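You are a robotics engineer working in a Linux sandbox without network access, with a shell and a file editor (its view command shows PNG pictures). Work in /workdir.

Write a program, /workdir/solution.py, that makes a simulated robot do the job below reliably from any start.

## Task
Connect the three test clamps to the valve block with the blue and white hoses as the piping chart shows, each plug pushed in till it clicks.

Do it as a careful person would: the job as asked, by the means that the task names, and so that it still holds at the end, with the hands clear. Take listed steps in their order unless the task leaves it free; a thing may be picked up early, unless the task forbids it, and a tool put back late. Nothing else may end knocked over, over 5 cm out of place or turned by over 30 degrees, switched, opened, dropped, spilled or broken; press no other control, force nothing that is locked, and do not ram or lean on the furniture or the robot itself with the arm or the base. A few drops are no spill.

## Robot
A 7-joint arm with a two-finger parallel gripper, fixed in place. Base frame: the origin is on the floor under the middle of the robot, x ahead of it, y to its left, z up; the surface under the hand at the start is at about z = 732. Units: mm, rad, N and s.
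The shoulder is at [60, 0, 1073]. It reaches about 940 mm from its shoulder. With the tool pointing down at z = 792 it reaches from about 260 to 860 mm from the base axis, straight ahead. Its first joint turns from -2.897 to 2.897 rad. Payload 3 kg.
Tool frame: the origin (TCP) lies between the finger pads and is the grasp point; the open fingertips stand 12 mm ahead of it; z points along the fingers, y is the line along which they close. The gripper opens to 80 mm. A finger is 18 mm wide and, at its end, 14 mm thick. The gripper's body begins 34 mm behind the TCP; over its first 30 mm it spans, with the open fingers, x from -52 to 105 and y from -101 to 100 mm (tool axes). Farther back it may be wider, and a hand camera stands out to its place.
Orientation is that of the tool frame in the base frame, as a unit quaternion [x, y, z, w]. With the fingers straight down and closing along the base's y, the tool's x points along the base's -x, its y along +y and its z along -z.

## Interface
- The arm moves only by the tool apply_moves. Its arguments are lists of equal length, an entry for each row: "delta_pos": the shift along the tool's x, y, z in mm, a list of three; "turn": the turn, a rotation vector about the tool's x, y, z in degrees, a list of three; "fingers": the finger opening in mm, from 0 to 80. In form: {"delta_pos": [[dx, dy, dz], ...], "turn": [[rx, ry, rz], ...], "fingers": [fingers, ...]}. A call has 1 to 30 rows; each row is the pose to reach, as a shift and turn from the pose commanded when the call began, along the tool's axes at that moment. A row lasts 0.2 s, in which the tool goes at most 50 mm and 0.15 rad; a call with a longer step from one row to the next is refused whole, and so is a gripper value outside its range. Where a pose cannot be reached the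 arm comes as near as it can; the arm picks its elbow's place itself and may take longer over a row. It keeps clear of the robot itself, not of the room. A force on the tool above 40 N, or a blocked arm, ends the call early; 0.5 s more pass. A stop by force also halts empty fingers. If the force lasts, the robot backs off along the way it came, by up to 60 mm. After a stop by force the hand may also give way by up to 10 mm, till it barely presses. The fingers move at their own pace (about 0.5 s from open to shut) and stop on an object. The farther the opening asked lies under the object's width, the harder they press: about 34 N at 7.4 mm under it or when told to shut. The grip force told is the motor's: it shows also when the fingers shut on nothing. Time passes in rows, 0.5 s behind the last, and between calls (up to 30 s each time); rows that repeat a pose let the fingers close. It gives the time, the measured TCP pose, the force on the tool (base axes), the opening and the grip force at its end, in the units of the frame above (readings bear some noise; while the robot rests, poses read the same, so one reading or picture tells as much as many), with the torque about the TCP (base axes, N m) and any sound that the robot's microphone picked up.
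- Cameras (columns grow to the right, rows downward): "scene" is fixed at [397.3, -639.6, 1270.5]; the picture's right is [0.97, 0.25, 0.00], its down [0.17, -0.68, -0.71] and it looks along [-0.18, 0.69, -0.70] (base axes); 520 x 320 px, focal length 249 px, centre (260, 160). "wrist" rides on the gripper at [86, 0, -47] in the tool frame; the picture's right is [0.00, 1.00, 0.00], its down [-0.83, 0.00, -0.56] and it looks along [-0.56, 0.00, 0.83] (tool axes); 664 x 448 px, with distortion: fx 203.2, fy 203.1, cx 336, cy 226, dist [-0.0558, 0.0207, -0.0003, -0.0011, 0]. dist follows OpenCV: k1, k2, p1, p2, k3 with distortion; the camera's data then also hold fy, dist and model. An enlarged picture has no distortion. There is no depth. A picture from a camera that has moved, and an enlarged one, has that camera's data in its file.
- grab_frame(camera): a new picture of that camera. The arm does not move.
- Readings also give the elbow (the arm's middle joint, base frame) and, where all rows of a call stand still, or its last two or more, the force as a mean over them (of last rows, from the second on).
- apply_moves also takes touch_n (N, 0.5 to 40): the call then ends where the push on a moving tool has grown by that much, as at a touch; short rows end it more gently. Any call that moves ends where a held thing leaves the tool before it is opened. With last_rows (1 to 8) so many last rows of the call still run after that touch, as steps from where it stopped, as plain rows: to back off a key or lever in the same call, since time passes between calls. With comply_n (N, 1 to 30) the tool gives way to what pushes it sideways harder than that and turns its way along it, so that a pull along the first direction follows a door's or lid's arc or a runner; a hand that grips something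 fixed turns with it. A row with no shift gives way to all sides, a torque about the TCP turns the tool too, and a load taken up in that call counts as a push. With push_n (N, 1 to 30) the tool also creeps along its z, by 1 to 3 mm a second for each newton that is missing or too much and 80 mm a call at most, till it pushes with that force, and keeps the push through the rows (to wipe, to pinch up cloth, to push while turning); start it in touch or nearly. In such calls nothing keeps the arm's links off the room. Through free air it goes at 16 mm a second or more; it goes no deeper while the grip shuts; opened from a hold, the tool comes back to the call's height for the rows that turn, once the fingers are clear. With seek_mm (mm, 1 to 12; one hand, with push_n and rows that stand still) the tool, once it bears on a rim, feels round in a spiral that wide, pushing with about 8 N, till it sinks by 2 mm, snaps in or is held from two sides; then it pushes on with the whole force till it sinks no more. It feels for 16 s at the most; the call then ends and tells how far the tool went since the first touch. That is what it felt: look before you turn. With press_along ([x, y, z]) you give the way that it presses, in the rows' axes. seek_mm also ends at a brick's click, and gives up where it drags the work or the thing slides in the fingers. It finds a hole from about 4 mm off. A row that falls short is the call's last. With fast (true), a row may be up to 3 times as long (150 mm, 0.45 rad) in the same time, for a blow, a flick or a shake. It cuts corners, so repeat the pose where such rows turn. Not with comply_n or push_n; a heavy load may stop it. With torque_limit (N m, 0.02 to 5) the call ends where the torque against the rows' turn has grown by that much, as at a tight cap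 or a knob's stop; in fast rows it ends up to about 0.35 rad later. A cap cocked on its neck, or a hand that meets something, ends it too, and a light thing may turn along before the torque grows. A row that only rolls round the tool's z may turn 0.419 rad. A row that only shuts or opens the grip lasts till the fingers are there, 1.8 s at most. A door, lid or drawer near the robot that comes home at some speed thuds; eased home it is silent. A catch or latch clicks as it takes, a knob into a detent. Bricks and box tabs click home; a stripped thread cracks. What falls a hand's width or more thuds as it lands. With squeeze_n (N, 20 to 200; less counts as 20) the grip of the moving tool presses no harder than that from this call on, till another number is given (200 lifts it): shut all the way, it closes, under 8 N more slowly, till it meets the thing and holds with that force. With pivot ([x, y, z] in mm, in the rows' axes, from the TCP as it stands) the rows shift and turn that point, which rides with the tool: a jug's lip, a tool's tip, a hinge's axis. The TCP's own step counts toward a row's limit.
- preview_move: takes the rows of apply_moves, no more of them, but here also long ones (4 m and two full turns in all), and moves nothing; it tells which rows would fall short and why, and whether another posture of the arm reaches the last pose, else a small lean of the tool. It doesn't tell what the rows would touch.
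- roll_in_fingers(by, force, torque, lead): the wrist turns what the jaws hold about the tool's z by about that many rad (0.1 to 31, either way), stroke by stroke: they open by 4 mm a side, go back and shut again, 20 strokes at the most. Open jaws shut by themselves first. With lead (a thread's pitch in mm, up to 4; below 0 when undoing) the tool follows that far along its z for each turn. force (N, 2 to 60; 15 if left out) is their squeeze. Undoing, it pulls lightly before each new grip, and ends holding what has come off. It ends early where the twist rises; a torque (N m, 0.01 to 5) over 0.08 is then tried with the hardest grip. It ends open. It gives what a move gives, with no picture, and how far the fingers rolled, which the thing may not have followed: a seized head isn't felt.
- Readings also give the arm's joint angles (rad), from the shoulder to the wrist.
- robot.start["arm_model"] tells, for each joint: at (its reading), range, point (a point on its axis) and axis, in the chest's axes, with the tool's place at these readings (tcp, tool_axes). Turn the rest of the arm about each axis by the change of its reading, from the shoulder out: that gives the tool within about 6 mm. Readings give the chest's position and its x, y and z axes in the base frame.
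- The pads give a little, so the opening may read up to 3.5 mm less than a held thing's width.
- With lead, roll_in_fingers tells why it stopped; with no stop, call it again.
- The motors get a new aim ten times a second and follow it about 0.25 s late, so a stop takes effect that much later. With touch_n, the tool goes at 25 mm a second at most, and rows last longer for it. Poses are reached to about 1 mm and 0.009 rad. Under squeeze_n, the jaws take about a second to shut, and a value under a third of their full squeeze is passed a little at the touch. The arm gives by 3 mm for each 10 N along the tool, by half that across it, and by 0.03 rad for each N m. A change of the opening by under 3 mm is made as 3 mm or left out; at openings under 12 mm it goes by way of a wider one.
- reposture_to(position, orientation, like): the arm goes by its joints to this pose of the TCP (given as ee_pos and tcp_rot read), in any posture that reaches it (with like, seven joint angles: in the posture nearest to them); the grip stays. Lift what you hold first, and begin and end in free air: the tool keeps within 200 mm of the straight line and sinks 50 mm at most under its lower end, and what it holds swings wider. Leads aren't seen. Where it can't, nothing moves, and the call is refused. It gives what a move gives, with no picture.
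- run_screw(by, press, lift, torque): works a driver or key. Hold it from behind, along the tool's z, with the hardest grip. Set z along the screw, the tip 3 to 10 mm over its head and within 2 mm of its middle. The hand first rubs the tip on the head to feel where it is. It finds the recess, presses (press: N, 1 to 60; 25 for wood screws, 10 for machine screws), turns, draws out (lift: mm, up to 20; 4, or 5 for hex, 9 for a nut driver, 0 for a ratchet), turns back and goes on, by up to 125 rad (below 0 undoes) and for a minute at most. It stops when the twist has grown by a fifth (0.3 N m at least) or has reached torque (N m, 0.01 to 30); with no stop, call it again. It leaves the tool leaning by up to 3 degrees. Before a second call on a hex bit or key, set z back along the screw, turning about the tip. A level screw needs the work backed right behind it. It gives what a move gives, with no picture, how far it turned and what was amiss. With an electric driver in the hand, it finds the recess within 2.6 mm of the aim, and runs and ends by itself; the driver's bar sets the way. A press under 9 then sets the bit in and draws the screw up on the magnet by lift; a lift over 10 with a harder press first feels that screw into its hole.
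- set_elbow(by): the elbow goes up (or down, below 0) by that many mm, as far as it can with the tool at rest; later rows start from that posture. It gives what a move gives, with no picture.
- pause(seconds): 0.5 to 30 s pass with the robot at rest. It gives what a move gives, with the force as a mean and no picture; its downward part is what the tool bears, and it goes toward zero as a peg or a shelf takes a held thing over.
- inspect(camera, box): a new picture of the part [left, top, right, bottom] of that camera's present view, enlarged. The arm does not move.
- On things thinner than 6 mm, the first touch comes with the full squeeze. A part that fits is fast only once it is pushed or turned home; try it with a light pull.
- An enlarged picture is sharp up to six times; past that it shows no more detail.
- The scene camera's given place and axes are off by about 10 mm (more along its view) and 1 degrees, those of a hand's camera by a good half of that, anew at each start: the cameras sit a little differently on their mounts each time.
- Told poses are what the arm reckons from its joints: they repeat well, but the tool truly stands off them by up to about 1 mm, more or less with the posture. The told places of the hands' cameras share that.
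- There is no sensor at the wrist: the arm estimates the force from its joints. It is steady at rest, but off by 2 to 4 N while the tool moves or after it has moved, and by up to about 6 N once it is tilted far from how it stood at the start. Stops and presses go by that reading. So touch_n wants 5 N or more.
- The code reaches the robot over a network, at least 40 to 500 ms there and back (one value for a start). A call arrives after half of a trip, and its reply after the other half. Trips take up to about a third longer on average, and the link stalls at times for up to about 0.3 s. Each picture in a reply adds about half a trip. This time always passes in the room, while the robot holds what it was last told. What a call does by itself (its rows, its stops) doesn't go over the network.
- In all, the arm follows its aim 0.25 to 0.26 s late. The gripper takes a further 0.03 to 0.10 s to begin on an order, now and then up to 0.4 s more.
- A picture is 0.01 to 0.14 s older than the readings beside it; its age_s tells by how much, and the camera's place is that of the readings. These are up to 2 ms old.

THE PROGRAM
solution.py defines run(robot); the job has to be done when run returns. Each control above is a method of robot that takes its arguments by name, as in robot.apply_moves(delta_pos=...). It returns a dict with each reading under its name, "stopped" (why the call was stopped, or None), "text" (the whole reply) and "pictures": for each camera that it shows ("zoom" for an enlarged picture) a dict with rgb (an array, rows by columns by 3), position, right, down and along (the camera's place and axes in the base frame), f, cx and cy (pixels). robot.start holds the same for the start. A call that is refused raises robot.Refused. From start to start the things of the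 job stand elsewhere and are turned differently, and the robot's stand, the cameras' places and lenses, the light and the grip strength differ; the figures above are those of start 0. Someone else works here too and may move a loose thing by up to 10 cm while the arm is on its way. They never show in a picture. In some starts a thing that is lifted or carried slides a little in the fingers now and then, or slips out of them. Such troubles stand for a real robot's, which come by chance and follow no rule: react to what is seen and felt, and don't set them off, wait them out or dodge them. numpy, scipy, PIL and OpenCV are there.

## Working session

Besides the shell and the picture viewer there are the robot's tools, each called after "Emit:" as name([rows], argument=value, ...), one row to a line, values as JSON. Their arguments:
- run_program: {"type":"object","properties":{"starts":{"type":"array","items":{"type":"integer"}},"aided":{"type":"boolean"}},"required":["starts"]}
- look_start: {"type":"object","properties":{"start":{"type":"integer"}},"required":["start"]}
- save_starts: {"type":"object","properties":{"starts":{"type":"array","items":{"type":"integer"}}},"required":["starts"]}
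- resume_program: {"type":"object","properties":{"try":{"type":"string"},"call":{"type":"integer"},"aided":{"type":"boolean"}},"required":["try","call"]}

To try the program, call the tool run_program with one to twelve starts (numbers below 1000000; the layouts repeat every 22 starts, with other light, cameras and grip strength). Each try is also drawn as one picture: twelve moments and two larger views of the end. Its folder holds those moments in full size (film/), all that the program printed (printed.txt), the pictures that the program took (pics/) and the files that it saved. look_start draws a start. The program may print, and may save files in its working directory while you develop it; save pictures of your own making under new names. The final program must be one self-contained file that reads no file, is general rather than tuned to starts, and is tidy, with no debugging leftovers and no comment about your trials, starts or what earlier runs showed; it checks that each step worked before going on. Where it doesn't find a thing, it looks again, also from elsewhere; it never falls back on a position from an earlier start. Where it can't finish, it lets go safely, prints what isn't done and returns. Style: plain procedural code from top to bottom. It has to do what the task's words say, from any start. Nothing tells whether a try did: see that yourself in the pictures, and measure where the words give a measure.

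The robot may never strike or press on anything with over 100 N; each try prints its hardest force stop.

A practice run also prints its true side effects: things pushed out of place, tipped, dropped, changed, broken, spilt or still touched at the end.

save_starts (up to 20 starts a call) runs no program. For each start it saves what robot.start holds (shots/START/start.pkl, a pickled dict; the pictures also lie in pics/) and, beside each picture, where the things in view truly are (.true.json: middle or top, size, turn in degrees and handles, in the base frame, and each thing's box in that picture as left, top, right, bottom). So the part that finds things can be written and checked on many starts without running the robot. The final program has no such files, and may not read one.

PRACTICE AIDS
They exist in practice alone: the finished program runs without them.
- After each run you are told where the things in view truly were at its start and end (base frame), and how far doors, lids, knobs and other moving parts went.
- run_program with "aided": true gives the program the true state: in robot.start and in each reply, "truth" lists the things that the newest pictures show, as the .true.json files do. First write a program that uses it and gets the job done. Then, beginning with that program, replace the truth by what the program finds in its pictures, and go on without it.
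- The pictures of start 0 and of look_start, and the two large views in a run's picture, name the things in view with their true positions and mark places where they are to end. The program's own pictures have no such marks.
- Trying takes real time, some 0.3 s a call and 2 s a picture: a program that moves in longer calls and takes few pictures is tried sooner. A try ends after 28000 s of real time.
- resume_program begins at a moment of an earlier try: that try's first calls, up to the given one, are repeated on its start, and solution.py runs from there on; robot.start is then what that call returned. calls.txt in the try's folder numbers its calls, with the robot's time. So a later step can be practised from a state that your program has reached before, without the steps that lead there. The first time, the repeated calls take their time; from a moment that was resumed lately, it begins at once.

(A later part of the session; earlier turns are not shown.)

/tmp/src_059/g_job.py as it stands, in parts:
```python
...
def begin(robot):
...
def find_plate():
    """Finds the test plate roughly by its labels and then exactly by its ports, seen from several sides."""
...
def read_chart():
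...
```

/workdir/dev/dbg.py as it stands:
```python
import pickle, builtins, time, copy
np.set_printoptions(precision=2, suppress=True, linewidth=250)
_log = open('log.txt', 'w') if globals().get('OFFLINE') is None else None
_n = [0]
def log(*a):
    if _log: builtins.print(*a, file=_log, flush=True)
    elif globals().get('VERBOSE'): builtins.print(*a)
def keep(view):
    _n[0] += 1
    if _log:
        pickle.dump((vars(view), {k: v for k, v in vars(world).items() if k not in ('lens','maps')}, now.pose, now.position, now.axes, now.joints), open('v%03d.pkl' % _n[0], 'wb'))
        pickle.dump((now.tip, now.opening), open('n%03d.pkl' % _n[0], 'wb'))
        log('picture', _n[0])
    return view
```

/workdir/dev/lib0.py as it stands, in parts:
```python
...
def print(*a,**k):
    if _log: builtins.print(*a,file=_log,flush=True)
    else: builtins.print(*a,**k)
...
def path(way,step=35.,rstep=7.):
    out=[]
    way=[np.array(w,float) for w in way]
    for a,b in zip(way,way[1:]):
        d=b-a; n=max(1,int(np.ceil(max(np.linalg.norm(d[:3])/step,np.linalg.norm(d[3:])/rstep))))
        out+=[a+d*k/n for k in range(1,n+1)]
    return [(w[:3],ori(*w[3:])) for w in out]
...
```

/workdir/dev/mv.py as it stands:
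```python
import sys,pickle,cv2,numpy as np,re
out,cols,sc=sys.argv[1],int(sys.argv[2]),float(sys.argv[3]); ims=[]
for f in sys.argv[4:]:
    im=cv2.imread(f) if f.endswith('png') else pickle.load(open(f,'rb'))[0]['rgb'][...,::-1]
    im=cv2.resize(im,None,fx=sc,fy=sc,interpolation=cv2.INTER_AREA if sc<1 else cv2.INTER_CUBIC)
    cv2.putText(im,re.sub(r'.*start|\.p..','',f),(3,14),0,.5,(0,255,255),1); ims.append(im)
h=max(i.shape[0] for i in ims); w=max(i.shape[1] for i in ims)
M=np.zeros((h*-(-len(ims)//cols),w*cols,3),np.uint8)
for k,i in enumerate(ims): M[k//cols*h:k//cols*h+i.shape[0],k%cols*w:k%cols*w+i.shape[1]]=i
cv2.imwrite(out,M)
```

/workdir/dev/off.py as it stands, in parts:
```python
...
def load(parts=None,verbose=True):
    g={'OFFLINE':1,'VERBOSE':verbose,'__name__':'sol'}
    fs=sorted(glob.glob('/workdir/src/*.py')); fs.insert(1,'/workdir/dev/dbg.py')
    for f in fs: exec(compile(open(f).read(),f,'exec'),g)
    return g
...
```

View /workdir/runs/059_start1550/film.png

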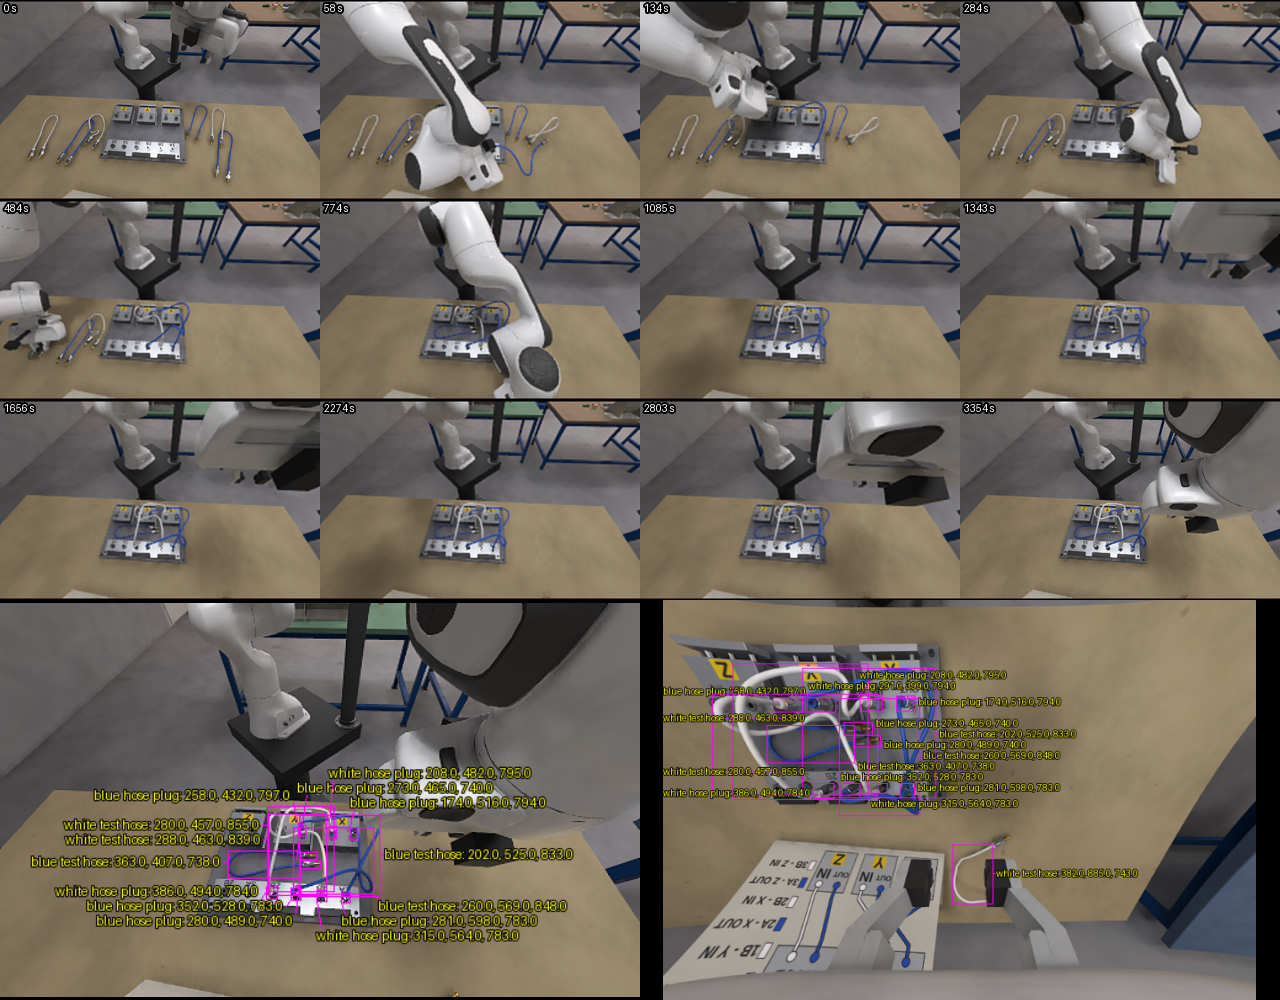

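```bash
cd /workdir; python3 dev/mv.py v/a.png 2 1 runs/059_start1561/pics/014_zoom.png runs/059_start1561/pics/016_zoom.png runs/059_start1561/pics/018_zoom.png runs/059_start1561/pics/002_wrist.png; awk '$2>470 && $2<1100' runs/059_start1550/calls.txt | awk '{printf "%s:%s:%s ", $1,$2,substr($4,1,4)}'; echo; ls runs/059_start1550/pics | grep png | tr '\n' ' ' | cut -c1-1800; ls runs/059_start1550/film
```

```text
194:470.7:appl 195:470.8:insp 196:478.6:appl 197:478.7:insp 198:479.9:appl 199:480.9:appl 200:482.3:appl 201:482.4:insp 202:484.0:appl 203:485.2:appl 204:485.3:insp 205:492.8:appl 206:496.6:appl 207:500.6:appl 208:500.9:insp 209:507.4:appl 210:507.5:insp 211:509.4:appl 212:511.9:appl 213:512.9:appl 214:514.5:appl 215:516.2:appl 216:517.4:appl 217:518.6:appl 218:519.4:appl 219:520.2:appl 220:521.6:appl 221:528.7:appl 222:529.8:paus 223:531.0:appl 224:534.7:appl 225:535.8:paus 226:537.0:appl 227:541.9:appl 228:543.0:paus 229:544.2:appl 230:551.7:appl 231:557.9:appl 232:562.4:appl 233:564.6:repo 234:564.7:insp 235:572.9:appl 236:576.7:appl 237:578.3:appl 238:579.7:appl 239:586.9:appl 240:588.5:appl 241:589.9:appl 242:600.4:appl 243:607.1:appl 244:608.5:appl 245:608.6:insp 246:614.4:appl 247:614.5:insp 248:615.7:appl 249:616.7:appl 250:618.1:appl 251:618.2:insp 252:619.7:appl 253:621.1:appl 254:622.4:appl 255:622.5:insp 256:648.5:appl 257:649.6:paus 258:650.5:appl 259:673.8:appl 260:677.8:appl 261:679.9:appl 262:681.3:appl 263:692.3:appl 264:696.1:appl 265:697.2:paus 266:698.4:appl 267:700.2:appl 268:703.1:appl 269:703.2:insp 270:706.1:appl 271:706.2:insp 272:709.1:appl 273:709.2:insp 274:713.4:appl 275:713.5:insp 276:720.7:appl 277:720.8:insp 278:726.9:appl 279:728.5:appl 280:729.3:appl 281:730.8:appl 282:734.8:appl 283:736.2:appl 284:737.8:appl 285:748.6:appl 286:753.8:appl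 287:753.9:insp 288:761.7:appl 289:761.9:insp 290:767.4:appl 291:767.5:insp 292:773.9:appl 293:775.4:appl 294:776.2:appl 295:777.6:appl 296:778.7:paus 297:780.1:appl 298:790.2:appl 299:794.1:appl 300:794.2:insp 301:802.9:appl 302:804.5:appl 303:805.3:appl 304:806.7:appl 305:810.9:appl 306:812.3:appl 307:813.9:appl 308:824.5:appl 309:828.4:appl 310:828.5:insp 311:838.0:appl 312:840.8:appl 313:842.4:appl 314:843.9:appl 315:850.5:appl 316:852.8:appl 317:854.2:appl 318:855.8:appl 319:866.6:appl 320:873.3:appl 321:874.7:appl 322:874.8:insp 323:883.6:appl 324:885.4:appl 325:887.1:appl 326:888.5:appl 327:895.1:appl 328:900.3:appl 329:901.9:appl 330:903.7:appl 331:914.4:appl 332:918.4:appl 333:918.5:insp 334:925.3:appl 335:925.4:insp 336:927.1:appl 337:928.9:appl 338:930.3:appl 339:930.4:insp 340:931.9:appl 341:933.3:appl 342:933.4:insp 343:941.0:appl 344:942.2:appl 345:946.5:appl 346:946.6:insp 347:949.1:appl 348:950.1:appl 349:951.8:appl 350:953.5:appl 351:954.7:appl 352:955.9:appl 353:956.9:appl 354:958.3:appl 355:959.1:appl 356:959.9:appl 357:961.3:appl 358:970.1:appl 359:975.0:appl 360:977.0:repo 361:977.1:insp 362:984.8:appl 363:984.9:insp 364:986.1:appl 365:987.1:appl 366:988.5:appl 367:988.6:insp 368:990.1:appl 369:991.4:appl 370:991.5:insp 371:992.7:paus 372:995.4:appl 373:996.8:appl 374:1007.9:appl 375:1014.3:appl 376:1014.5:insp 377:1022.3:appl 378:1022.4:insp 379:1023.5:appl 380:1024.5:appl 381:1025.9:appl 382:1026.0:insp 383:1027.6:appl 384:1028.8:appl 385:1028.9:insp 386:1051.4:appl 387:1051.5:insp 388:1054.4:appl 389:1055.5:appl 390:1057.0:appl 391:1061.3:appl 392:1062.7:appl 393:1063.9:appl 394:1065.1:appl 395:1066.1:appl 396:1067.5:appl 397:1068.4:appl 398:1069.2:appl 399:1070.6:appl 400:1079.6:appl 401:1085.5:appl 402:1085.6:insp 403:1091.1:appl 404:1091.2:insp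 405:1097.2:appl 406:1097.3:insp 
000_scene.png 000_wrist.png 002_wrist.png 005_zoom.png 007_zoom.png 010_zoom.png 012_zoom.png 015_zoom.png 017_zoom.png 020_zoom.png 024_zoom.png 028_zoom.png 032_zoom.png 048_zoom.png 051_zoom.png 055_zoom.png 059_zoom.png 062_zoom.png 080_zoom.png 094_zoom.png 1000_zoom.png 1002_zoom.png 1004_zoom.png 1006_zoom.png 1008_zoom.png 1010_zoom.png 1012_zoom.png 1014_zoom.png 1019_zoom.png 1021_zoom.png 1023_zoom.png 1025_zoom.png 1027_zoom.png 1029_zoom.png 1031_zoom.png 1033_zoom.png 1039_zoom.png 1041_zoom.png 1044_zoom.png 1046_zoom.png 1048_zoom.png 1050_zoom.png 1052_zoom.png 1054_zoom.png 1059_zoom.png 1061_zoom.png 1063_zoom.png 1065_zoom.png 1067_zoom.png 1069_zoom.png 1071_zoom.png 1073_zoom.png 1078_zoom.png 1080_zoom.png 1082_zoom.png 1084_zoom.png 1086_zoom.png 1088_zoom.png 108_zoom.png 1091_zoom.png 1093_zoom.png 1098_zoom.png 1100_zoom.png 1102_zoom.png 1104_zoom.png 1106_zoom.png 1108_zoom.png 1110_zoom.png 1112_zoom.png 1117_zoom.png 1119_zoom.png 1121_zoom.png 1123_zoom.png 1125_zoom.png 1127_zoom.png 1129_zoom.png 112_zoom.png 1131_zoom.png 1136_zoom.png 1138_zoom.png 1140_zoom.png 1142_zoom.png 1144_zoom.png 1147_zoom.png 1149_zoom.png 1151_zoom.png 1156_zoom.png 1158_zoom.png 1160_zoom.png 1162_zoom.png 1164_zoom.png 1166_zoom.png 1168_zoom.png 116_zoom.png 1170_zoom.png 1175_zoom.png 1177_zoom.png 1179_zoom.png 1181_zoom.png 1183_zoom.png 1185_zoom.png 1187_zoom.png 1189_zoom.png 1194_zoom.png 1196_zoom.png 1198_zoom.png 1200_zoom.png 1202_zoom.png 1204_zoom.png 1207_zoom.png 1209_zoom.png 120_zoom.png 1214_zoom.png 1216_zoom.png 1218_zoom.png 1220_zoom.png 1222_zoom.png 1224_zoom.png 1226_zoom.png 1228_zoom.png 1233_zoom.png 1235_zoom.png 1237_zoom.png 1239_zoom.png 1241_zoom.png 1243_zoom.png 1245_zoom.png 1247_zoom.png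 1252_zoom.png 1254_zoom.png 1
00_0s.png
01_58s.png
02_134s.png
03_284s.png
04_484s.png
05_774s.png
06_1085s.png
07_1343s.png
08_1656s.png
09_2274s.png
10_2803s.png
11_3354s.png
```

View /workdir/v/a.png

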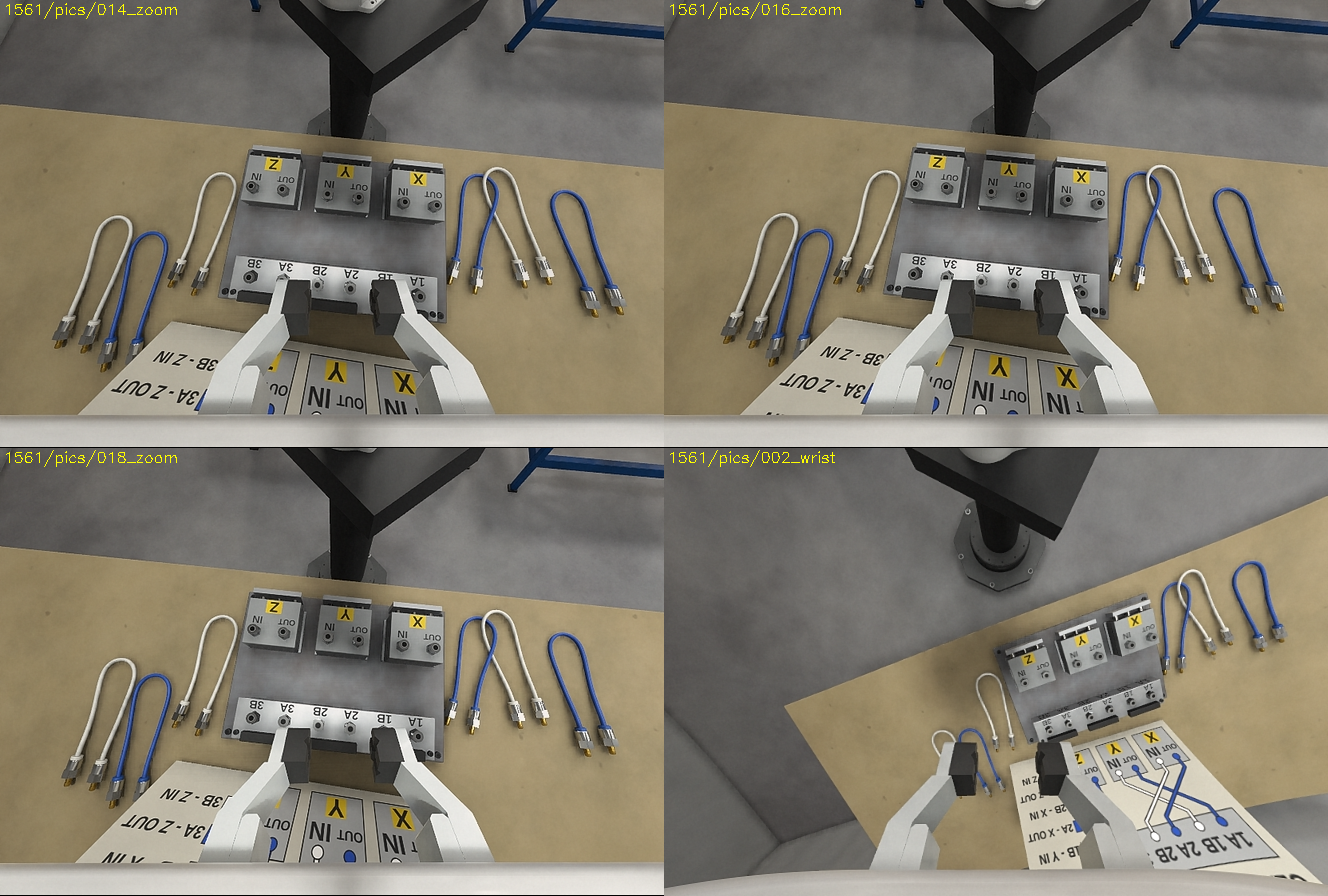

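```bash
cd /workdir; cat dev/fake.py; python3 dev/mv.py v/a.png 2 0.8 runs/059_start1561/pics/0{05,07,09,11}_zoom.png; for n in 002_wrist 005_zoom 007_zoom 009_zoom 011_zoom 014_zoom 016_zoom 018_zoom; do python3 -c "
import json,numpy as np
d=json.load(open('runs/059_start1561/pics/$n.json')); print('$n',np.round(d['position']),np.round(d['along'],2),np.round(d['right'],2))"; done; ls shots
```

```text
import sys,time; sys.path.insert(0,'dev'); from off import *
g=load(); globals().update(g)
class Stop(Exception): pass
def fake_send(rows,**o):
    q=now.joints[None]
    for r in np.asarray(rows,float): q,_=track(q,r[:3],axes_of(r),4)
    now.joints=q[0]; now.pose=np.array(rows[-1],float); now.position=now.pose[:3].copy(); now.axes=axes_of(now.pose); return True
g['send']=fake_send
def state(run,n):
    v=view_of(g,f'runs/{run}/v{n:03d}.pkl'); now.tip,now.opening=pickle.load(open(f'runs/{run}/n{n:03d}.pkl','rb')); now.lean=0; now.width=14.4; now.heard=''
    if not hasattr(world,'maps'): world.maps={}
    g['take_picture']=lambda *a:v; return v
def resurvey(run,n,side):
    state(run,n); l=g['look_down_from']; g['look_down_from']=lambda *a:None; m=survey(side,0); g['look_down_from']=l; return m
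def timed(f,*a):
    t=time.time()
    try: f(*a)
    except Trouble as e: print('TROUBLE',e)
    print('   -- %s %.1f s'%(f.__name__,time.time()-t))
def lens_of(run):
    l=pickle.load(open(f'runs/{run}/v001.pkl','rb')); lv=l[0]
    lv['told_place'],lv['told_axes']=(lv['told_place']-l[3])@l[4],l[4].T@lv['told_axes']; world.lens=SimpleNamespace(**lv)
002_wrist [ 398.  187. 1200.] [ 0.2   0.09 -0.98] [-0.42  0.91 -0.  ]
005_zoom [ 446.  446. 1084.] [-0.19 -0.19 -0.96] [-0.7   0.71 -0.  ]
007_zoom [ 445.  438. 1083.] [-0.14 -0.18 -0.97] [-0.79  0.62  0.  ]
009_zoom [ 445.  438. 1083.] [-0.14 -0.18 -0.97] [-0.79  0.62  0.  ]
011_zoom [ 443.  439. 1082.] [-0.13 -0.17 -0.98] [-0.78  0.63 -0.  ]
014_zoom [ 444.  440. 1084.] [-0.13 -0.16 -0.98] [-0.78  0.63 -0.  ]
016_zoom [ 444.  441. 1086.] [-0.13 -0.16 -0.98] [-0.78  0.63 -0.  ]
018_zoom [ 446.  441. 1088.] [-0.12 -0.14 -0.98] [-0.78  0.63  0.  ]
0
1
10
11
12
13
14
15
16
17
18
19
2
20
21
3
4
5
6
7
8
885
891
9
```

Emit:
save_starts(starts=[1561,1550,1556,1546,1557])

```text
shots/1561: start.pkl, pics/000_scene.true.json, pics/000_wrist.true.json
shots/1550: start.pkl, pics/000_scene.true.json, pics/000_wrist.true.json
shots/1556: start.pkl, pics/000_scene.true.json, pics/000_wrist.true.json
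shots/1546: start.pkl, pics/000_scene.true.json, pics/000_wrist.true.json
shots/1557: start.pkl, pics/000_scene.true.json, pics/000_wrist.true.json
```

View /workdir/v/a.png

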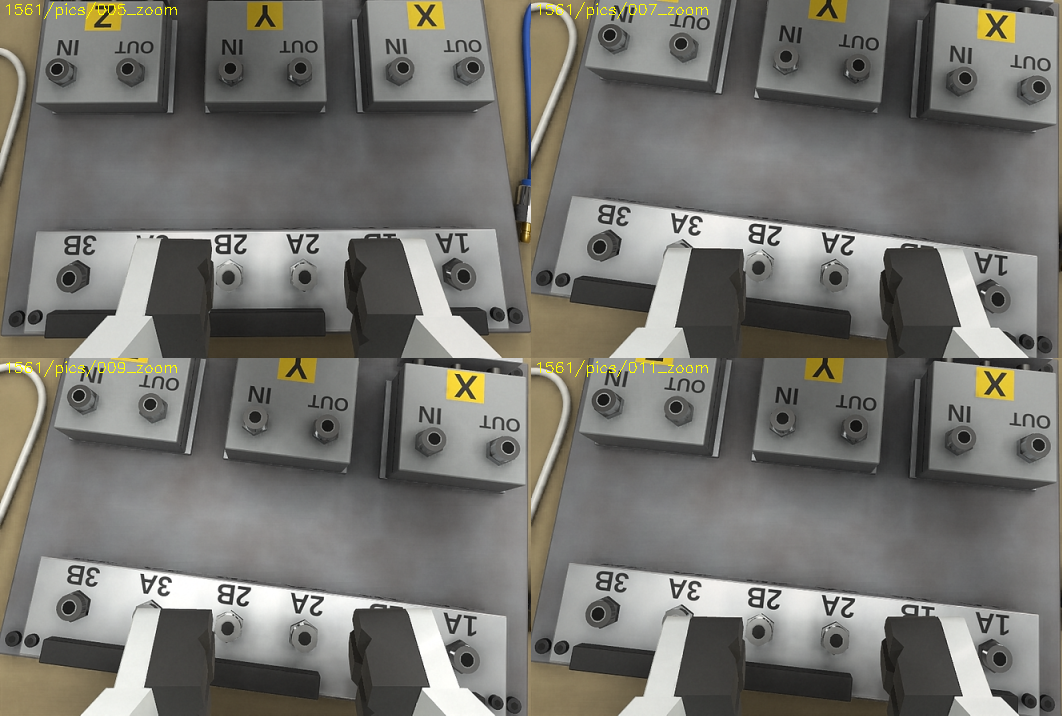

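```bash
cd /workdir; cat dev/resume.py; echo ------; cat dev/resume2.py; echo -----; cat mk.sh; grep -n "#DBG" src/a_base.py; cat dev/off.py
```

```text
"""resume.py run picture 'code' -> solution.py that takes up that run's state; prints the call number"""
import sys,pickle,base64,os,subprocess,re,zlib
run,n,code=sys.argv[1],int(sys.argv[2]),sys.argv[3]
v,w,pose,pos,axes,q=pickle.load(open(f'runs/{run}/v{n:03d}.pkl','rb')); w.pop('maps',None)
f=f'runs/{run}/n{n:03d}.pkl'; tip,opening=pickle.load(open(f,'rb')) if os.path.exists(f) else (None,29.)
lens=pickle.load(open(f'runs/{run}/v001.pkl','rb')); lv=lens[0]; shape=lv.pop('rgb').shape
lv['told_place'],lv['told_axes']=(lv['told_place']-lens[3])@lens[4],lens[4].T@lv['told_axes']
blob=base64.b64encode(pickle.dumps((w,pose,tip,opening,lv,shape))).decode()
open('/tmp/tail.py','w').write(f'''
_run=run
def run(robot):
    import base64
    w,pose,tip,opening,lv,shape=pickle.loads(base64.b64decode("{blob}"))
    vars(world).update(w); world.lens=SimpleNamespace(rgb=np.zeros(shape),**lv); world.maps={{}}
    now.robot,now.opening,now.heard,now.tip,now.pose=robot,opening,"",tip,pose
    now.lean=0.; now.popped=False; note(robot.pause(seconds=0.5)); now.pose=pose
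'''+''.join('    '+l+'\n' for l in code.split('\n')))
subprocess.run(['./mk.sh','/tmp/tail.py'])
calls=[l for l in open(f'runs/{run}/calls.txt') if 'inspect' in l or 'grab_frame' in l]; print(calls[n-1])
------
"""resume2.py run start 'code': solution.py that takes up a final-build run with all ports plugged"""
import sys,base64,subprocess; sys.path.insert(0,'dev')
from rebuild import *
run,start,code=sys.argv[1],int(sys.argv[2]),sys.argv[3]
rebuild(run,start); look(run,numbers(run)[6],1)
w={k:v for k,v in vars(world).items() if k not in ('maps','lens')}; lv=dict(vars(world.lens)); shape=lv.pop('rgb').shape
blob=base64.b64encode(pickle.dumps((w,lv,shape))).decode()
open('/tmp/tail.py','w').write(f'''
_run=run
def run(robot):
    import base64
    w,lv,shape=pickle.loads(base64.b64decode("{blob}"))
    vars(world).update(w); world.lens=SimpleNamespace(rgb=np.zeros(shape),**lv); world.maps={{}}; world.plugged=set(PORTS)
    now.robot,now.opening,now.heard,now.tip=robot,OPEN,"",None
    now.lean=0.; now.popped=False; note(robot.pause(seconds=0.5)); now.pose=pose_of(now.position,now.axes)
'''+''.join('    '+l+'\n' for l in code.split('\n')))
subprocess.run(['./mk.sh','/tmp/tail.py'])
-----
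#!/bin/bash
# dev build
cd /workdir; cat src/a_base.py dev/dbg.py $(ls src/*.py | tail -n +2) "$@" > solution.py; python3 -m py_compile solution.py
95:    if sounds: log("heard", sounds)  #DBG
140:        log("send", len(part), "t", reply["clock"], "to", part[-1], "err", now.position - part[-1, :3], "F", now.force, "w", now.width, "q", now.joints, reply["stopped"] or "", reply.get("heard", ""))  #DBG
147:        log("resync %.1f %.1f" % (miss, twist))  #DBG
import glob,pickle,sys
def load(parts=None,verbose=True):
    g={'OFFLINE':1,'VERBOSE':verbose,'__name__':'sol'}
    fs=sorted(glob.glob('/workdir/src/*.py')); fs.insert(1,'/workdir/dev/dbg.py')
    for f in fs: exec(compile(open(f).read(),f,'exec'),g)
    return g
def view_of(g,f):
    v,w,pose,pos,axes,q=pickle.load(open(f,'rb'))
    for k,x in w.items(): setattr(g['world'],k,x)
    n=g['now']; n.pose,n.position,n.axes,n.joints=pose,pos,axes,q
    return g['SimpleNamespace'](**v)
```

```bash
cd /workdir; cat > /tmp/tail.py <<'E'

_run=run
def run(robot):
    begin(robot)
    _n=note
    def loud(r):
        print("TEXT", r["text"][:700].replace("\n"," | ")); return _n(r)
    globals()["note"]=loud
    try:
        find_plate(); print(read_chart())
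    except Trouble as e: print(e)
E
./mk.sh /tmp/tail.py
```

```text
(no output)
```

Emit:
run_program(starts=[1561])

```text
start 1561: the program ran to its end; ended at 22 s after 12 calls; force stops 0; side effects: none; picture: runs/061_start1561/film.png
truly, at the start (base frame, mm): blue test hose middle [205.0, 545.0, 726.0]; blue hose plug middle [289.0, 622.0, 728.0], turned -89.0 degrees; blue hose plug middle [309.0, 587.0, 728.0], turned -148.0 degrees; blue test hose middle [88.0, 683.0, 724.0]; blue test hose middle [723.0, 268.0, 724.0]; blue hose plug middle [782.0, 365.0, 728.0], turned -131.0 degrees; blue hose plug middle [814.0, 338.0, 728.0], turned -131.0 degrees; white test hose middle [152.0, 575.0, 726.0]; white test hose middle [572.0, 247.0, 724.0]; white hose plug middle [648.0, 334.0, 728.0], turned -147.0 degrees; white hose plug middle [671.0, 298.0, 728.0], turned -147.0 degrees; white test hose middle [758.0, 204.0, 724.0]; white hose plug middle [825.0, 296.0, 728.0], turned -137.0 degrees; white hose plug middle [853.0, 265.0, 728.0], turned -138.0 degrees; piping chart middle [644.0, 577.0, 853.0], turned -47.0 degrees
truly, at the end (base frame, mm): blue test hose middle [205.0, 545.0, 726.0]; blue hose plug middle [289.0, 622.0, 728.0], turned -89.0 degrees; blue hose plug middle [309.0, 587.0, 728.0], turned -148.0 degrees; blue test hose middle [88.0, 683.0, 724.0]; blue hose plug middle [168.0, 763.0, 728.0], turned -124.0 degrees; blue test hose middle [723.0, 268.0, 724.0]; blue hose plug middle [782.0, 365.0, 728.0], turned -131.0 degrees; blue hose plug middle [814.0, 338.0, 728.0], turned -131.0 degrees; white test hose middle [152.0, 575.0, 726.0]; white test hose middle [572.0, 247.0, 724.0]; white hose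 plug middle [648.0, 334.0, 728.0], turned -147.0 degrees; white hose plug middle [671.0, 298.0, 728.0], turned -147.0 degrees; white test hose middle [758.0, 204.0, 724.0]; white hose plug middle [825.0, 296.0, 728.0], turned -137.0 degrees; white hose plug middle [853.0, 265.0, 728.0], turned -138.0 degrees; piping chart middle [644.0, 577.0, 853.0], turned -47.0 degrees
0.39] | force: [1.1, 0.9, 0.0] | mean force: [0.93, 0.71, 0.85] | ft_torque: [-0.22, -0.2, -0.13] | gripper_width: 28.4 | grip_force: 0.0 | joint angles: [0.869, 1.154, -0.115, 0.469, 0.141, 2.391, 0.045] | elbow: [275.0, 240.0, 1126.1] | joints allow a turn about the tool's z of: [0.0, 0.0] | chest position: [-0.1, -0.0, 1073.0] | chest axes: [[1.0, 0.0, 0.0], [0.0, 1.0, 0.0], [0.0, 0.0, 1.0]]
TEXT clock: 9.6 | ee_pos: [434.7, 409.7, 983.9] | tcp_rot: [0.879, -0.459, 0.116, 0.062] | force: [-0.4, -0.7, 0.0] | mean force: [-0.22, -0.8, 0.09] | ft_torque: [0.07, -0.15, 0.06] | gripper_width: 28.4 | grip_force: 0.1 | joint angles: [0.799, 0.164, 0.101, 2.086, -0.321, 0.995, -1.087] | elbow: [146.0, 100.9, 1370.9] | joints allow a turn about the tool's z of: [3.142, -2.618] | chest position: [-0.1, -0.0, 1073.0] | chest axes: [[1.0, 0.0, 0.0], [0.0, 1.0, 0.0], [0.0, 0.0, 1.0]]
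TEXT clock: 13.4 | ee_pos: [398.1, 398.4, 991.3] | tcp_rot: [-0.382, 0.922, -0.027, -0.065] | force: [1.6, -0.3, 1.7] | mean force: [1.48, -0.21, 1.54] | ft_torque: [0.0, 0.09, -0.1] | gripper_width: 28.4 | grip_force: 0.1 | joint angles: [0.799, 0.091, 0.065, 2.143, 0.005, 1.047, 0.077] | elbow: [133.1, 83.0, 1380.0] | joints allow a turn about the tool's z of: [1.92, -3.665] | chest position: [-0.1, -0.0, 1073.0] | chest axes: [[1.0, 0.0, 0.0], [0.0, 1.0, 0.0], [0.0, 0.0, 1.0]]
TEXT clock: 17.2 | ee_pos: [408.5, 436.6, 982.8] | tcp_rot: [0.298, 0.946, 0.038, -0.124] | force: [-1.1, -1.3, 0.4] | mean force: [-1.15, -1.26, 0.21] | ft_torque: [0.06, -0.32, -0.09] | gripper_width: 28.4 | grip_force: 0.0 | joint angles: [0.806, 0.155, 0.026, 2.11, 0.316, 0.937, 1.248] | elbow: [148.8, 95.0, 1372.9] | joints allow a turn about the tool's z of: [0.873, -4.887] | chest position: [-0.1, -0.0, 1073.0] | chest axes: [[1.0, 0.0, 0.0], [0.0, 1.0, 0.0], [0.0, 0.0, 1.0]]
TEXT clock: 21.3 | ee_pos: [483.2, 482.0, 1094.8] | tcp_rot: [-0.373, 0.902, 0.08, 0.201] | force: [-1.4, -1.6, -0.9] | mean force: [-1.19, -1.31, -0.8] | ft_torque: [0.06, -0.19, 0.02] | gripper_width: 28.4 | grip_force: 0.0 | joint angles: [0.768, 0.075, 0.087, 2.061, -0.079, 0.571, 0.127] | elbow: [131.1, 79.0, 1382.0] | joints allow a turn about the tool's z of: [1.92, -3.665] | chest position: [-0.1, -0.0, 1073.0] | chest axes: [[1.0, 0.0, 0.0], [0.0, 1.0, 0.0], [0.0, 0.0, 1.0]]
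[('1A', 'Y OUT', 'blue'), ('1B', 'Y IN', 'white'), ('2A', 'X OUT', 'blue'), ('2B', 'X IN', 'white'), ('3A', 'Z OUT', 'blue'), ('3B', 'Z IN', 'white')]
```

```bash
cd /workdir; head -8 runs/061_start1561/printed.txt | cut -c1-420; python3 - <<'E'
import glob,os
fs=sorted(glob.glob('runs/059_start1550/pics/*.png'),key=lambda f:int(os.path.basename(f).split('_')[0]))[2:]
calls=[l.split() for l in open('runs/059_start1550/calls.txt') if 'inspect' in l or 'grab' in l]
for f,c in zip(fs,calls):
    if 420<float(c[1])<1100: print(os.path.basename(f)[:-9],c[0],c[1],end=' | ')
E
```

```text
TEXT clock: 1.8 | ee_pos: [454.8, 212.3, 1124.7] | tcp_rot: [-0.212, 0.959, -0.04, -0.185] | force: [0.4, 0.3, 1.5] | ft_torque: [-0.25, -0.16, 0.06] | gripper_width: 28.4 | grip_force: 0.2 | joint angles: [0.623, -0.093, -0.134, 1.99, 0.012, 1.623, 0.056] | elbow: [108.9, 22.1, 1395.0] | joints allow a turn about the tool's z of: [1.92, -3.665] | chest position: [-0.1, -0.0, 1073.0] | chest axes: [[1.0, -0.0001, 0.0
TEXT clock: 5.8 | ee_pos: [459.1, 459.4, 988.5] | tcp_rot: [-0.347, 0.838, -0.161, -0.39] | force: [1.1, 0.9, 0.0] | mean force: [0.93, 0.71, 0.85] | ft_torque: [-0.22, -0.2, -0.13] | gripper_width: 28.4 | grip_force: 0.0 | joint angles: [0.869, 1.154, -0.115, 0.469, 0.141, 2.391, 0.045] | elbow: [275.0, 240.0, 1126.1] | joints allow a turn about the tool's z of: [0.0, 0.0] | chest position: [-0.1, -0.0, 1073.0] | ch
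TEXT clock: 9.6 | ee_pos: [434.7, 409.7, 983.9] | tcp_rot: [0.879, -0.459, 0.116, 0.062] | force: [-0.4, -0.7, 0.0] | mean force: [-0.22, -0.8, 0.09] | ft_torque: [0.07, -0.15, 0.06] | gripper_width: 28.4 | grip_force: 0.1 | joint angles: [0.799, 0.164, 0.101, 2.086, -0.321, 0.995, -1.087] | elbow: [146.0, 100.9, 1370.9] | joints allow a turn about the tool's z of: [3.142, -2.618] | chest position: [-0.1, -0.0, 1073.
TEXT clock: 13.4 | ee_pos: [398.1, 398.4, 991.3] | tcp_rot: [-0.382, 0.922, -0.027, -0.065] | force: [1.6, -0.3, 1.7] | mean force: [1.48, -0.21, 1.54] | ft_torque: [0.0, 0.09, -0.1] | gripper_width: 28.4 | grip_force: 0.1 | joint angles: [0.799, 0.091, 0.065, 2.143, 0.005, 1.047, 0.077] | elbow: [133.1, 83.0, 1380.0] | joints allow a turn about the tool's z of: [1.92, -3.665] | chest position: [-0.1, -0.0, 1073.0] |
TEXT clock: 17.2 | ee_pos: [408.5, 436.6, 982.8] | tcp_rot: [0.298, 0.946, 0.038, -0.124] | force: [-1.1, -1.3, 0.4] | mean force: [-1.15, -1.26, 0.21] | ft_torque: [0.06, -0.32, -0.09] | gripper_width: 28.4 | grip_force: 0.0 | joint angles: [0.806, 0.155, 0.026, 2.11, 0.316, 0.937, 1.248] | elbow: [148.8, 95.0, 1372.9] | joints allow a turn about the tool's z of: [0.873, -4.887] | chest position: [-0.1, -0.0, 1073.0
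TEXT clock: 21.3 | ee_pos: [483.2, 482.0, 1094.8] | tcp_rot: [-0.373, 0.902, 0.08, 0.201] | force: [-1.4, -1.6, -0.9] | mean force: [-1.19, -1.31, -0.8] | ft_torque: [0.06, -0.19, 0.02] | gripper_width: 28.4 | grip_force: 0.0 | joint angles: [0.768, 0.075, 0.087, 2.061, -0.079, 0.571, 0.127] | elbow: [131.1, 79.0, 1382.0] | joints allow a turn about the tool's z of: [1.92, -3.665] | chest position: [-0.1, -0.0, 1073.
[('1A', 'Y OUT', 'blue'), ('1B', 'Y IN', 'white'), ('2A', 'X OUT', 'blue'), ('2B', 'X IN', 'white'), ('3A', 'Z OUT', 'blue'), ('3B', 'Z IN', 'white')]
214 180 437.0 | 228 193 465.1 | 230 195 470.8 | 232 197 478.7 | 236 201 482.4 | 240 204 485.3 | 244 208 500.9 | 246 210 507.5 | 272 234 564.7 | 285 245 608.6 | 287 247 614.5 | 291 251 618.2 | 295 255 622.5 | 311 269 703.2 | 313 271 706.2 | 315 273 709.2 | 317 275 713.5 | 319 277 720.8 | 330 287 753.9 | 332 289 761.9 | 334 291 767.5 | 344 300 794.2 | 355 310 828.5 | 368 322 874.8 | 379 333 918.5 | 382 335 925.4 | 386 339 930.4 | 389 342 933.4 | 393 346 946.6 | 409 361 977.1 | 411 363 984.9 | 415 367 988.6 | 418 370 991.5 | 424 376 1014.5 | 426 378 1022.4 | 430 382 1026.0 | 434 385 1028.9 | 436 387 1051.5 | 452 402 1085.6 | 454 404 1091.2 | 456 406 1097.3 | 
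```

```bash
cd /workdir; P=runs/059_start1550/pics; python3 dev/mv.py v/a.png 3 0.72 $P/{230,240,244,272,285,295,311,317,319,330,344,355}_zoom.png
```

```text
(no output)
```

View /workdir/v/a.png

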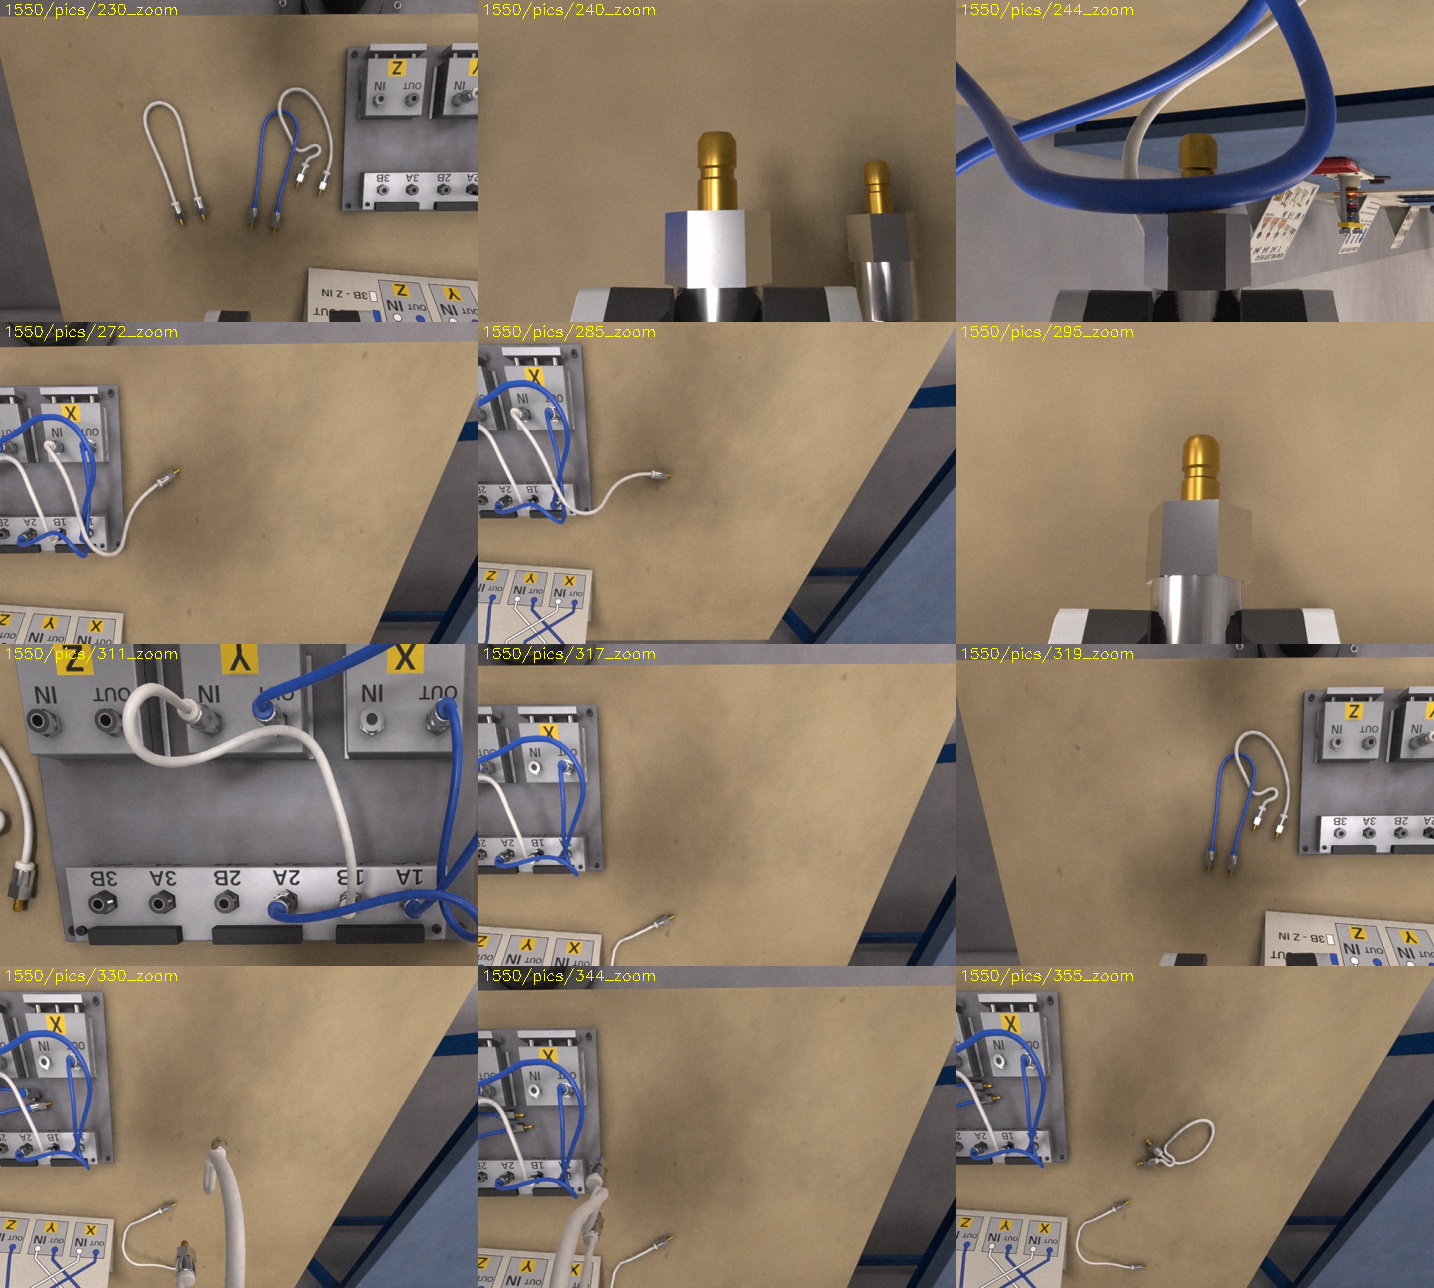

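```bash
cd /workdir; P=runs/059_start1550/pics; python3 dev/mv.py v/a.png 2 1 $P/{330,332,334,344}_zoom.png runs/059_start1550/film/05_774s.png $P/452_zoom.png; python3 -c "
import json
for n in (330,332,334,344): d=json.load(open('$P/%d_zoom.json'%n)); print(d)"
```

```text
{'position': [118.2, 587.1, 1200.2], 'right': [-0.7065, 0.7077, 0.003], 'down': [0.5869, 0.5835, 0.5614], 'along': [0.3954, 0.3983, -0.8276], 'f': 309.1, 'cx': 191.2, 'cy': 357.7, 'age_s': 0.078}
{'position': [542.6, 256.8, 1199.0], 'right': [-0.705, 0.7092, 0.0016], 'down': [0.6542, 0.6496, 0.3875], 'along': [0.2738, 0.2742, -0.9219], 'f': 329.0, 'cx': 390.2, 'cy': 379.6, 'age_s': 0.071}
{'position': [158.3, 577.9, 1200.0], 'right': [-0.7073, 0.7069, 0.0005], 'down': [0.6888, 0.689, 0.2254], 'along': [0.1591, 0.1597, -0.9743], 'f': 382.9, 'cx': 191.0, 'cy': 268.0, 'age_s': 0.093}
{'position': [131.9, 586.3, 1199.2], 'right': [-0.7027, 0.7115, -0.0039], 'down': [0.651, 0.645, 0.4003], 'along': [0.2873, 0.2787, -0.9164], 'f': 352.4, 'cx': 199.3, 'cy': 349.1, 'age_s': 0.079}
```

View /workdir/v/a.png

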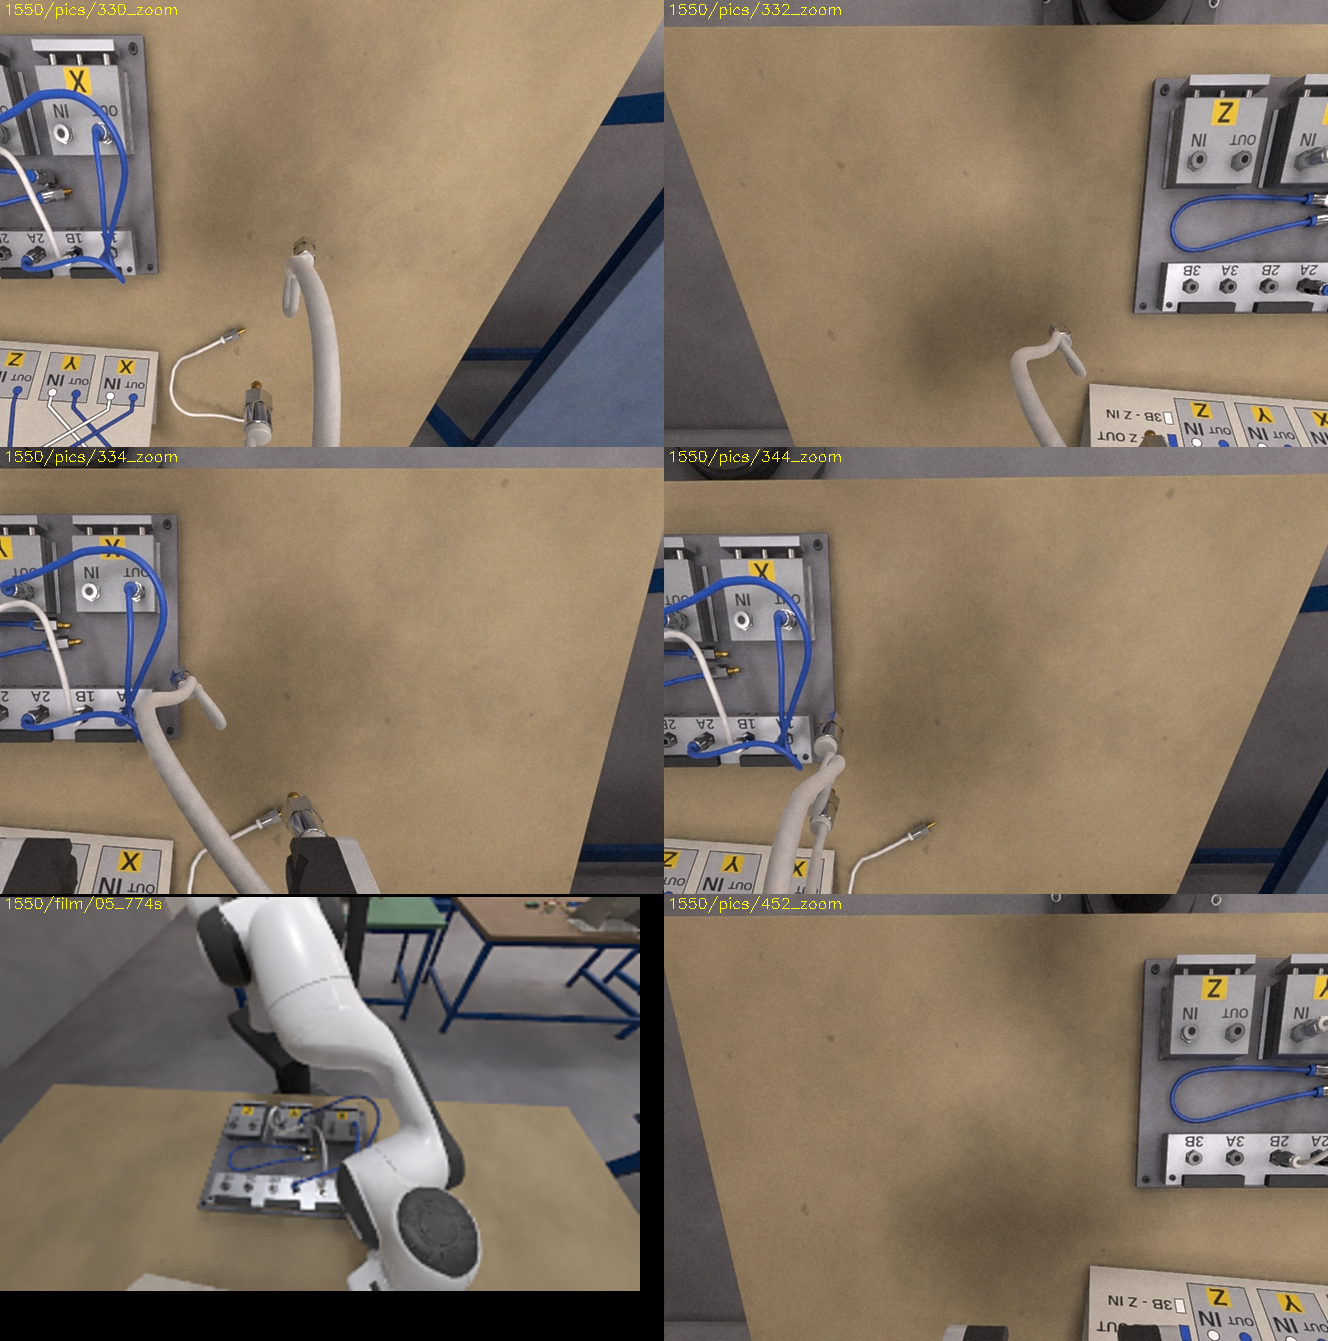

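```bash
cd /workdir; cat > dev/pl.py <<'E'
import glob,os,sys
run=sys.argv[1]; lo,hi=float(sys.argv[2]),float(sys.argv[3])
fs=sorted(glob.glob(f'runs/{run}/pics/*.png'),key=lambda f:int(os.path.basename(f).split('_')[0]))[2:]
calls=[l.split() for l in open(f'runs/{run}/calls.txt') if 'inspect' in l or 'grab' in l]
import json
for f,c in zip(fs,calls):
    z=json.load(open(f[:-3]+'json'))['position'][2]
    if lo<float(c[1])<hi: print(os.path.basename(f)[:3]+':%s@%.0f/z%.0f'%(c[0],float(c[1]),z),end=' ')
E
python3 dev/pl.py 059_start1556 450 1000; echo; echo; python3 dev/pl.py 059_start1546 550 1200
```

```text
225:193@452/z1202 227:195@457/z1200 231:198@468/z886 235:202@472/z831 238:205@474/z886 242:209@490/z895 254:220@516/z1199 257:222@523/z885 261:226@526/z832 264:229@529/z886 268:232@557/z931 291:254@598/z846 293:256@605/z986 303:265@625/z854 305:267@631/z986 315:276@683/z1201 319:279@692/z887 323:283@695/z832 326:286@698/z886 332:292@721/z1201 335:294@728/z886 339:298@732/z832 342:301@735/z887 349:308@758/z1201 351:310@766/z886 356:314@769/z832 359:317@772/z886 365:323@795/z1201 367:325@802/z886 371:329@805/z831 375:332@808/z886 381:338@831/z1201 383:340@838/z886 387:344@842/z831 390:347@844/z886 397:353@867/z1201 399:355@874/z886 403:359@877/z832 406:362@880/z887 412:368@903/z1201 415:370@910/z887 419:374@913/z832 422:377@916/z887 429:384@940/z1201 431:386@948/z887 435:390@951/z832 438:393@954/z887 445:399@977/z1202 447:401@984/z887 451:405@987/z832 454:408@990/z888 

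246:207@562/z1201 248:209@568/z886 252:213@572/z832 255:216@576/z887 259:219@605/z932 273:232@638/z1200 276:235@648/z887 280:239@653/z831 283:242@656/z886 288:246@674/z805 299:257@701/z1200 309:266@730/z1201 320:276@760/z1201 329:285@789/z1200 339:294@818/z1200 349:303@847/z1201 359:313@878/z1200 361:315@882/z1201 369:322@911/z1096 372:325@923/z817 383:335@949/z1201 392:344@988/z1202 402:353@1027/z1200 413:363@1067/z1201 420:370@1096/z1096 424:373@1106/z814 434:383@1132/z1201 436:385@1138/z887 440:389@1143/z832 443:392@1146/z886 446:394@1166/z929 457:405@1194/z1201 
```

```bash
cd /workdir; P=runs/059_start1556/pics; python3 dev/mv.py v/a.png 4 0.52 $P/{315,319,323,326,332,335,339,342,365,367,371,375,429,431,435,438,445,447,451,454}_zoom.png;  P=runs/059_start1546/pics; python3 dev/mv.py v/b.png 3 0.66 $P/{299,309,320,329,349,359,383,392,402}_zoom.png
```

```text
(no output)
```

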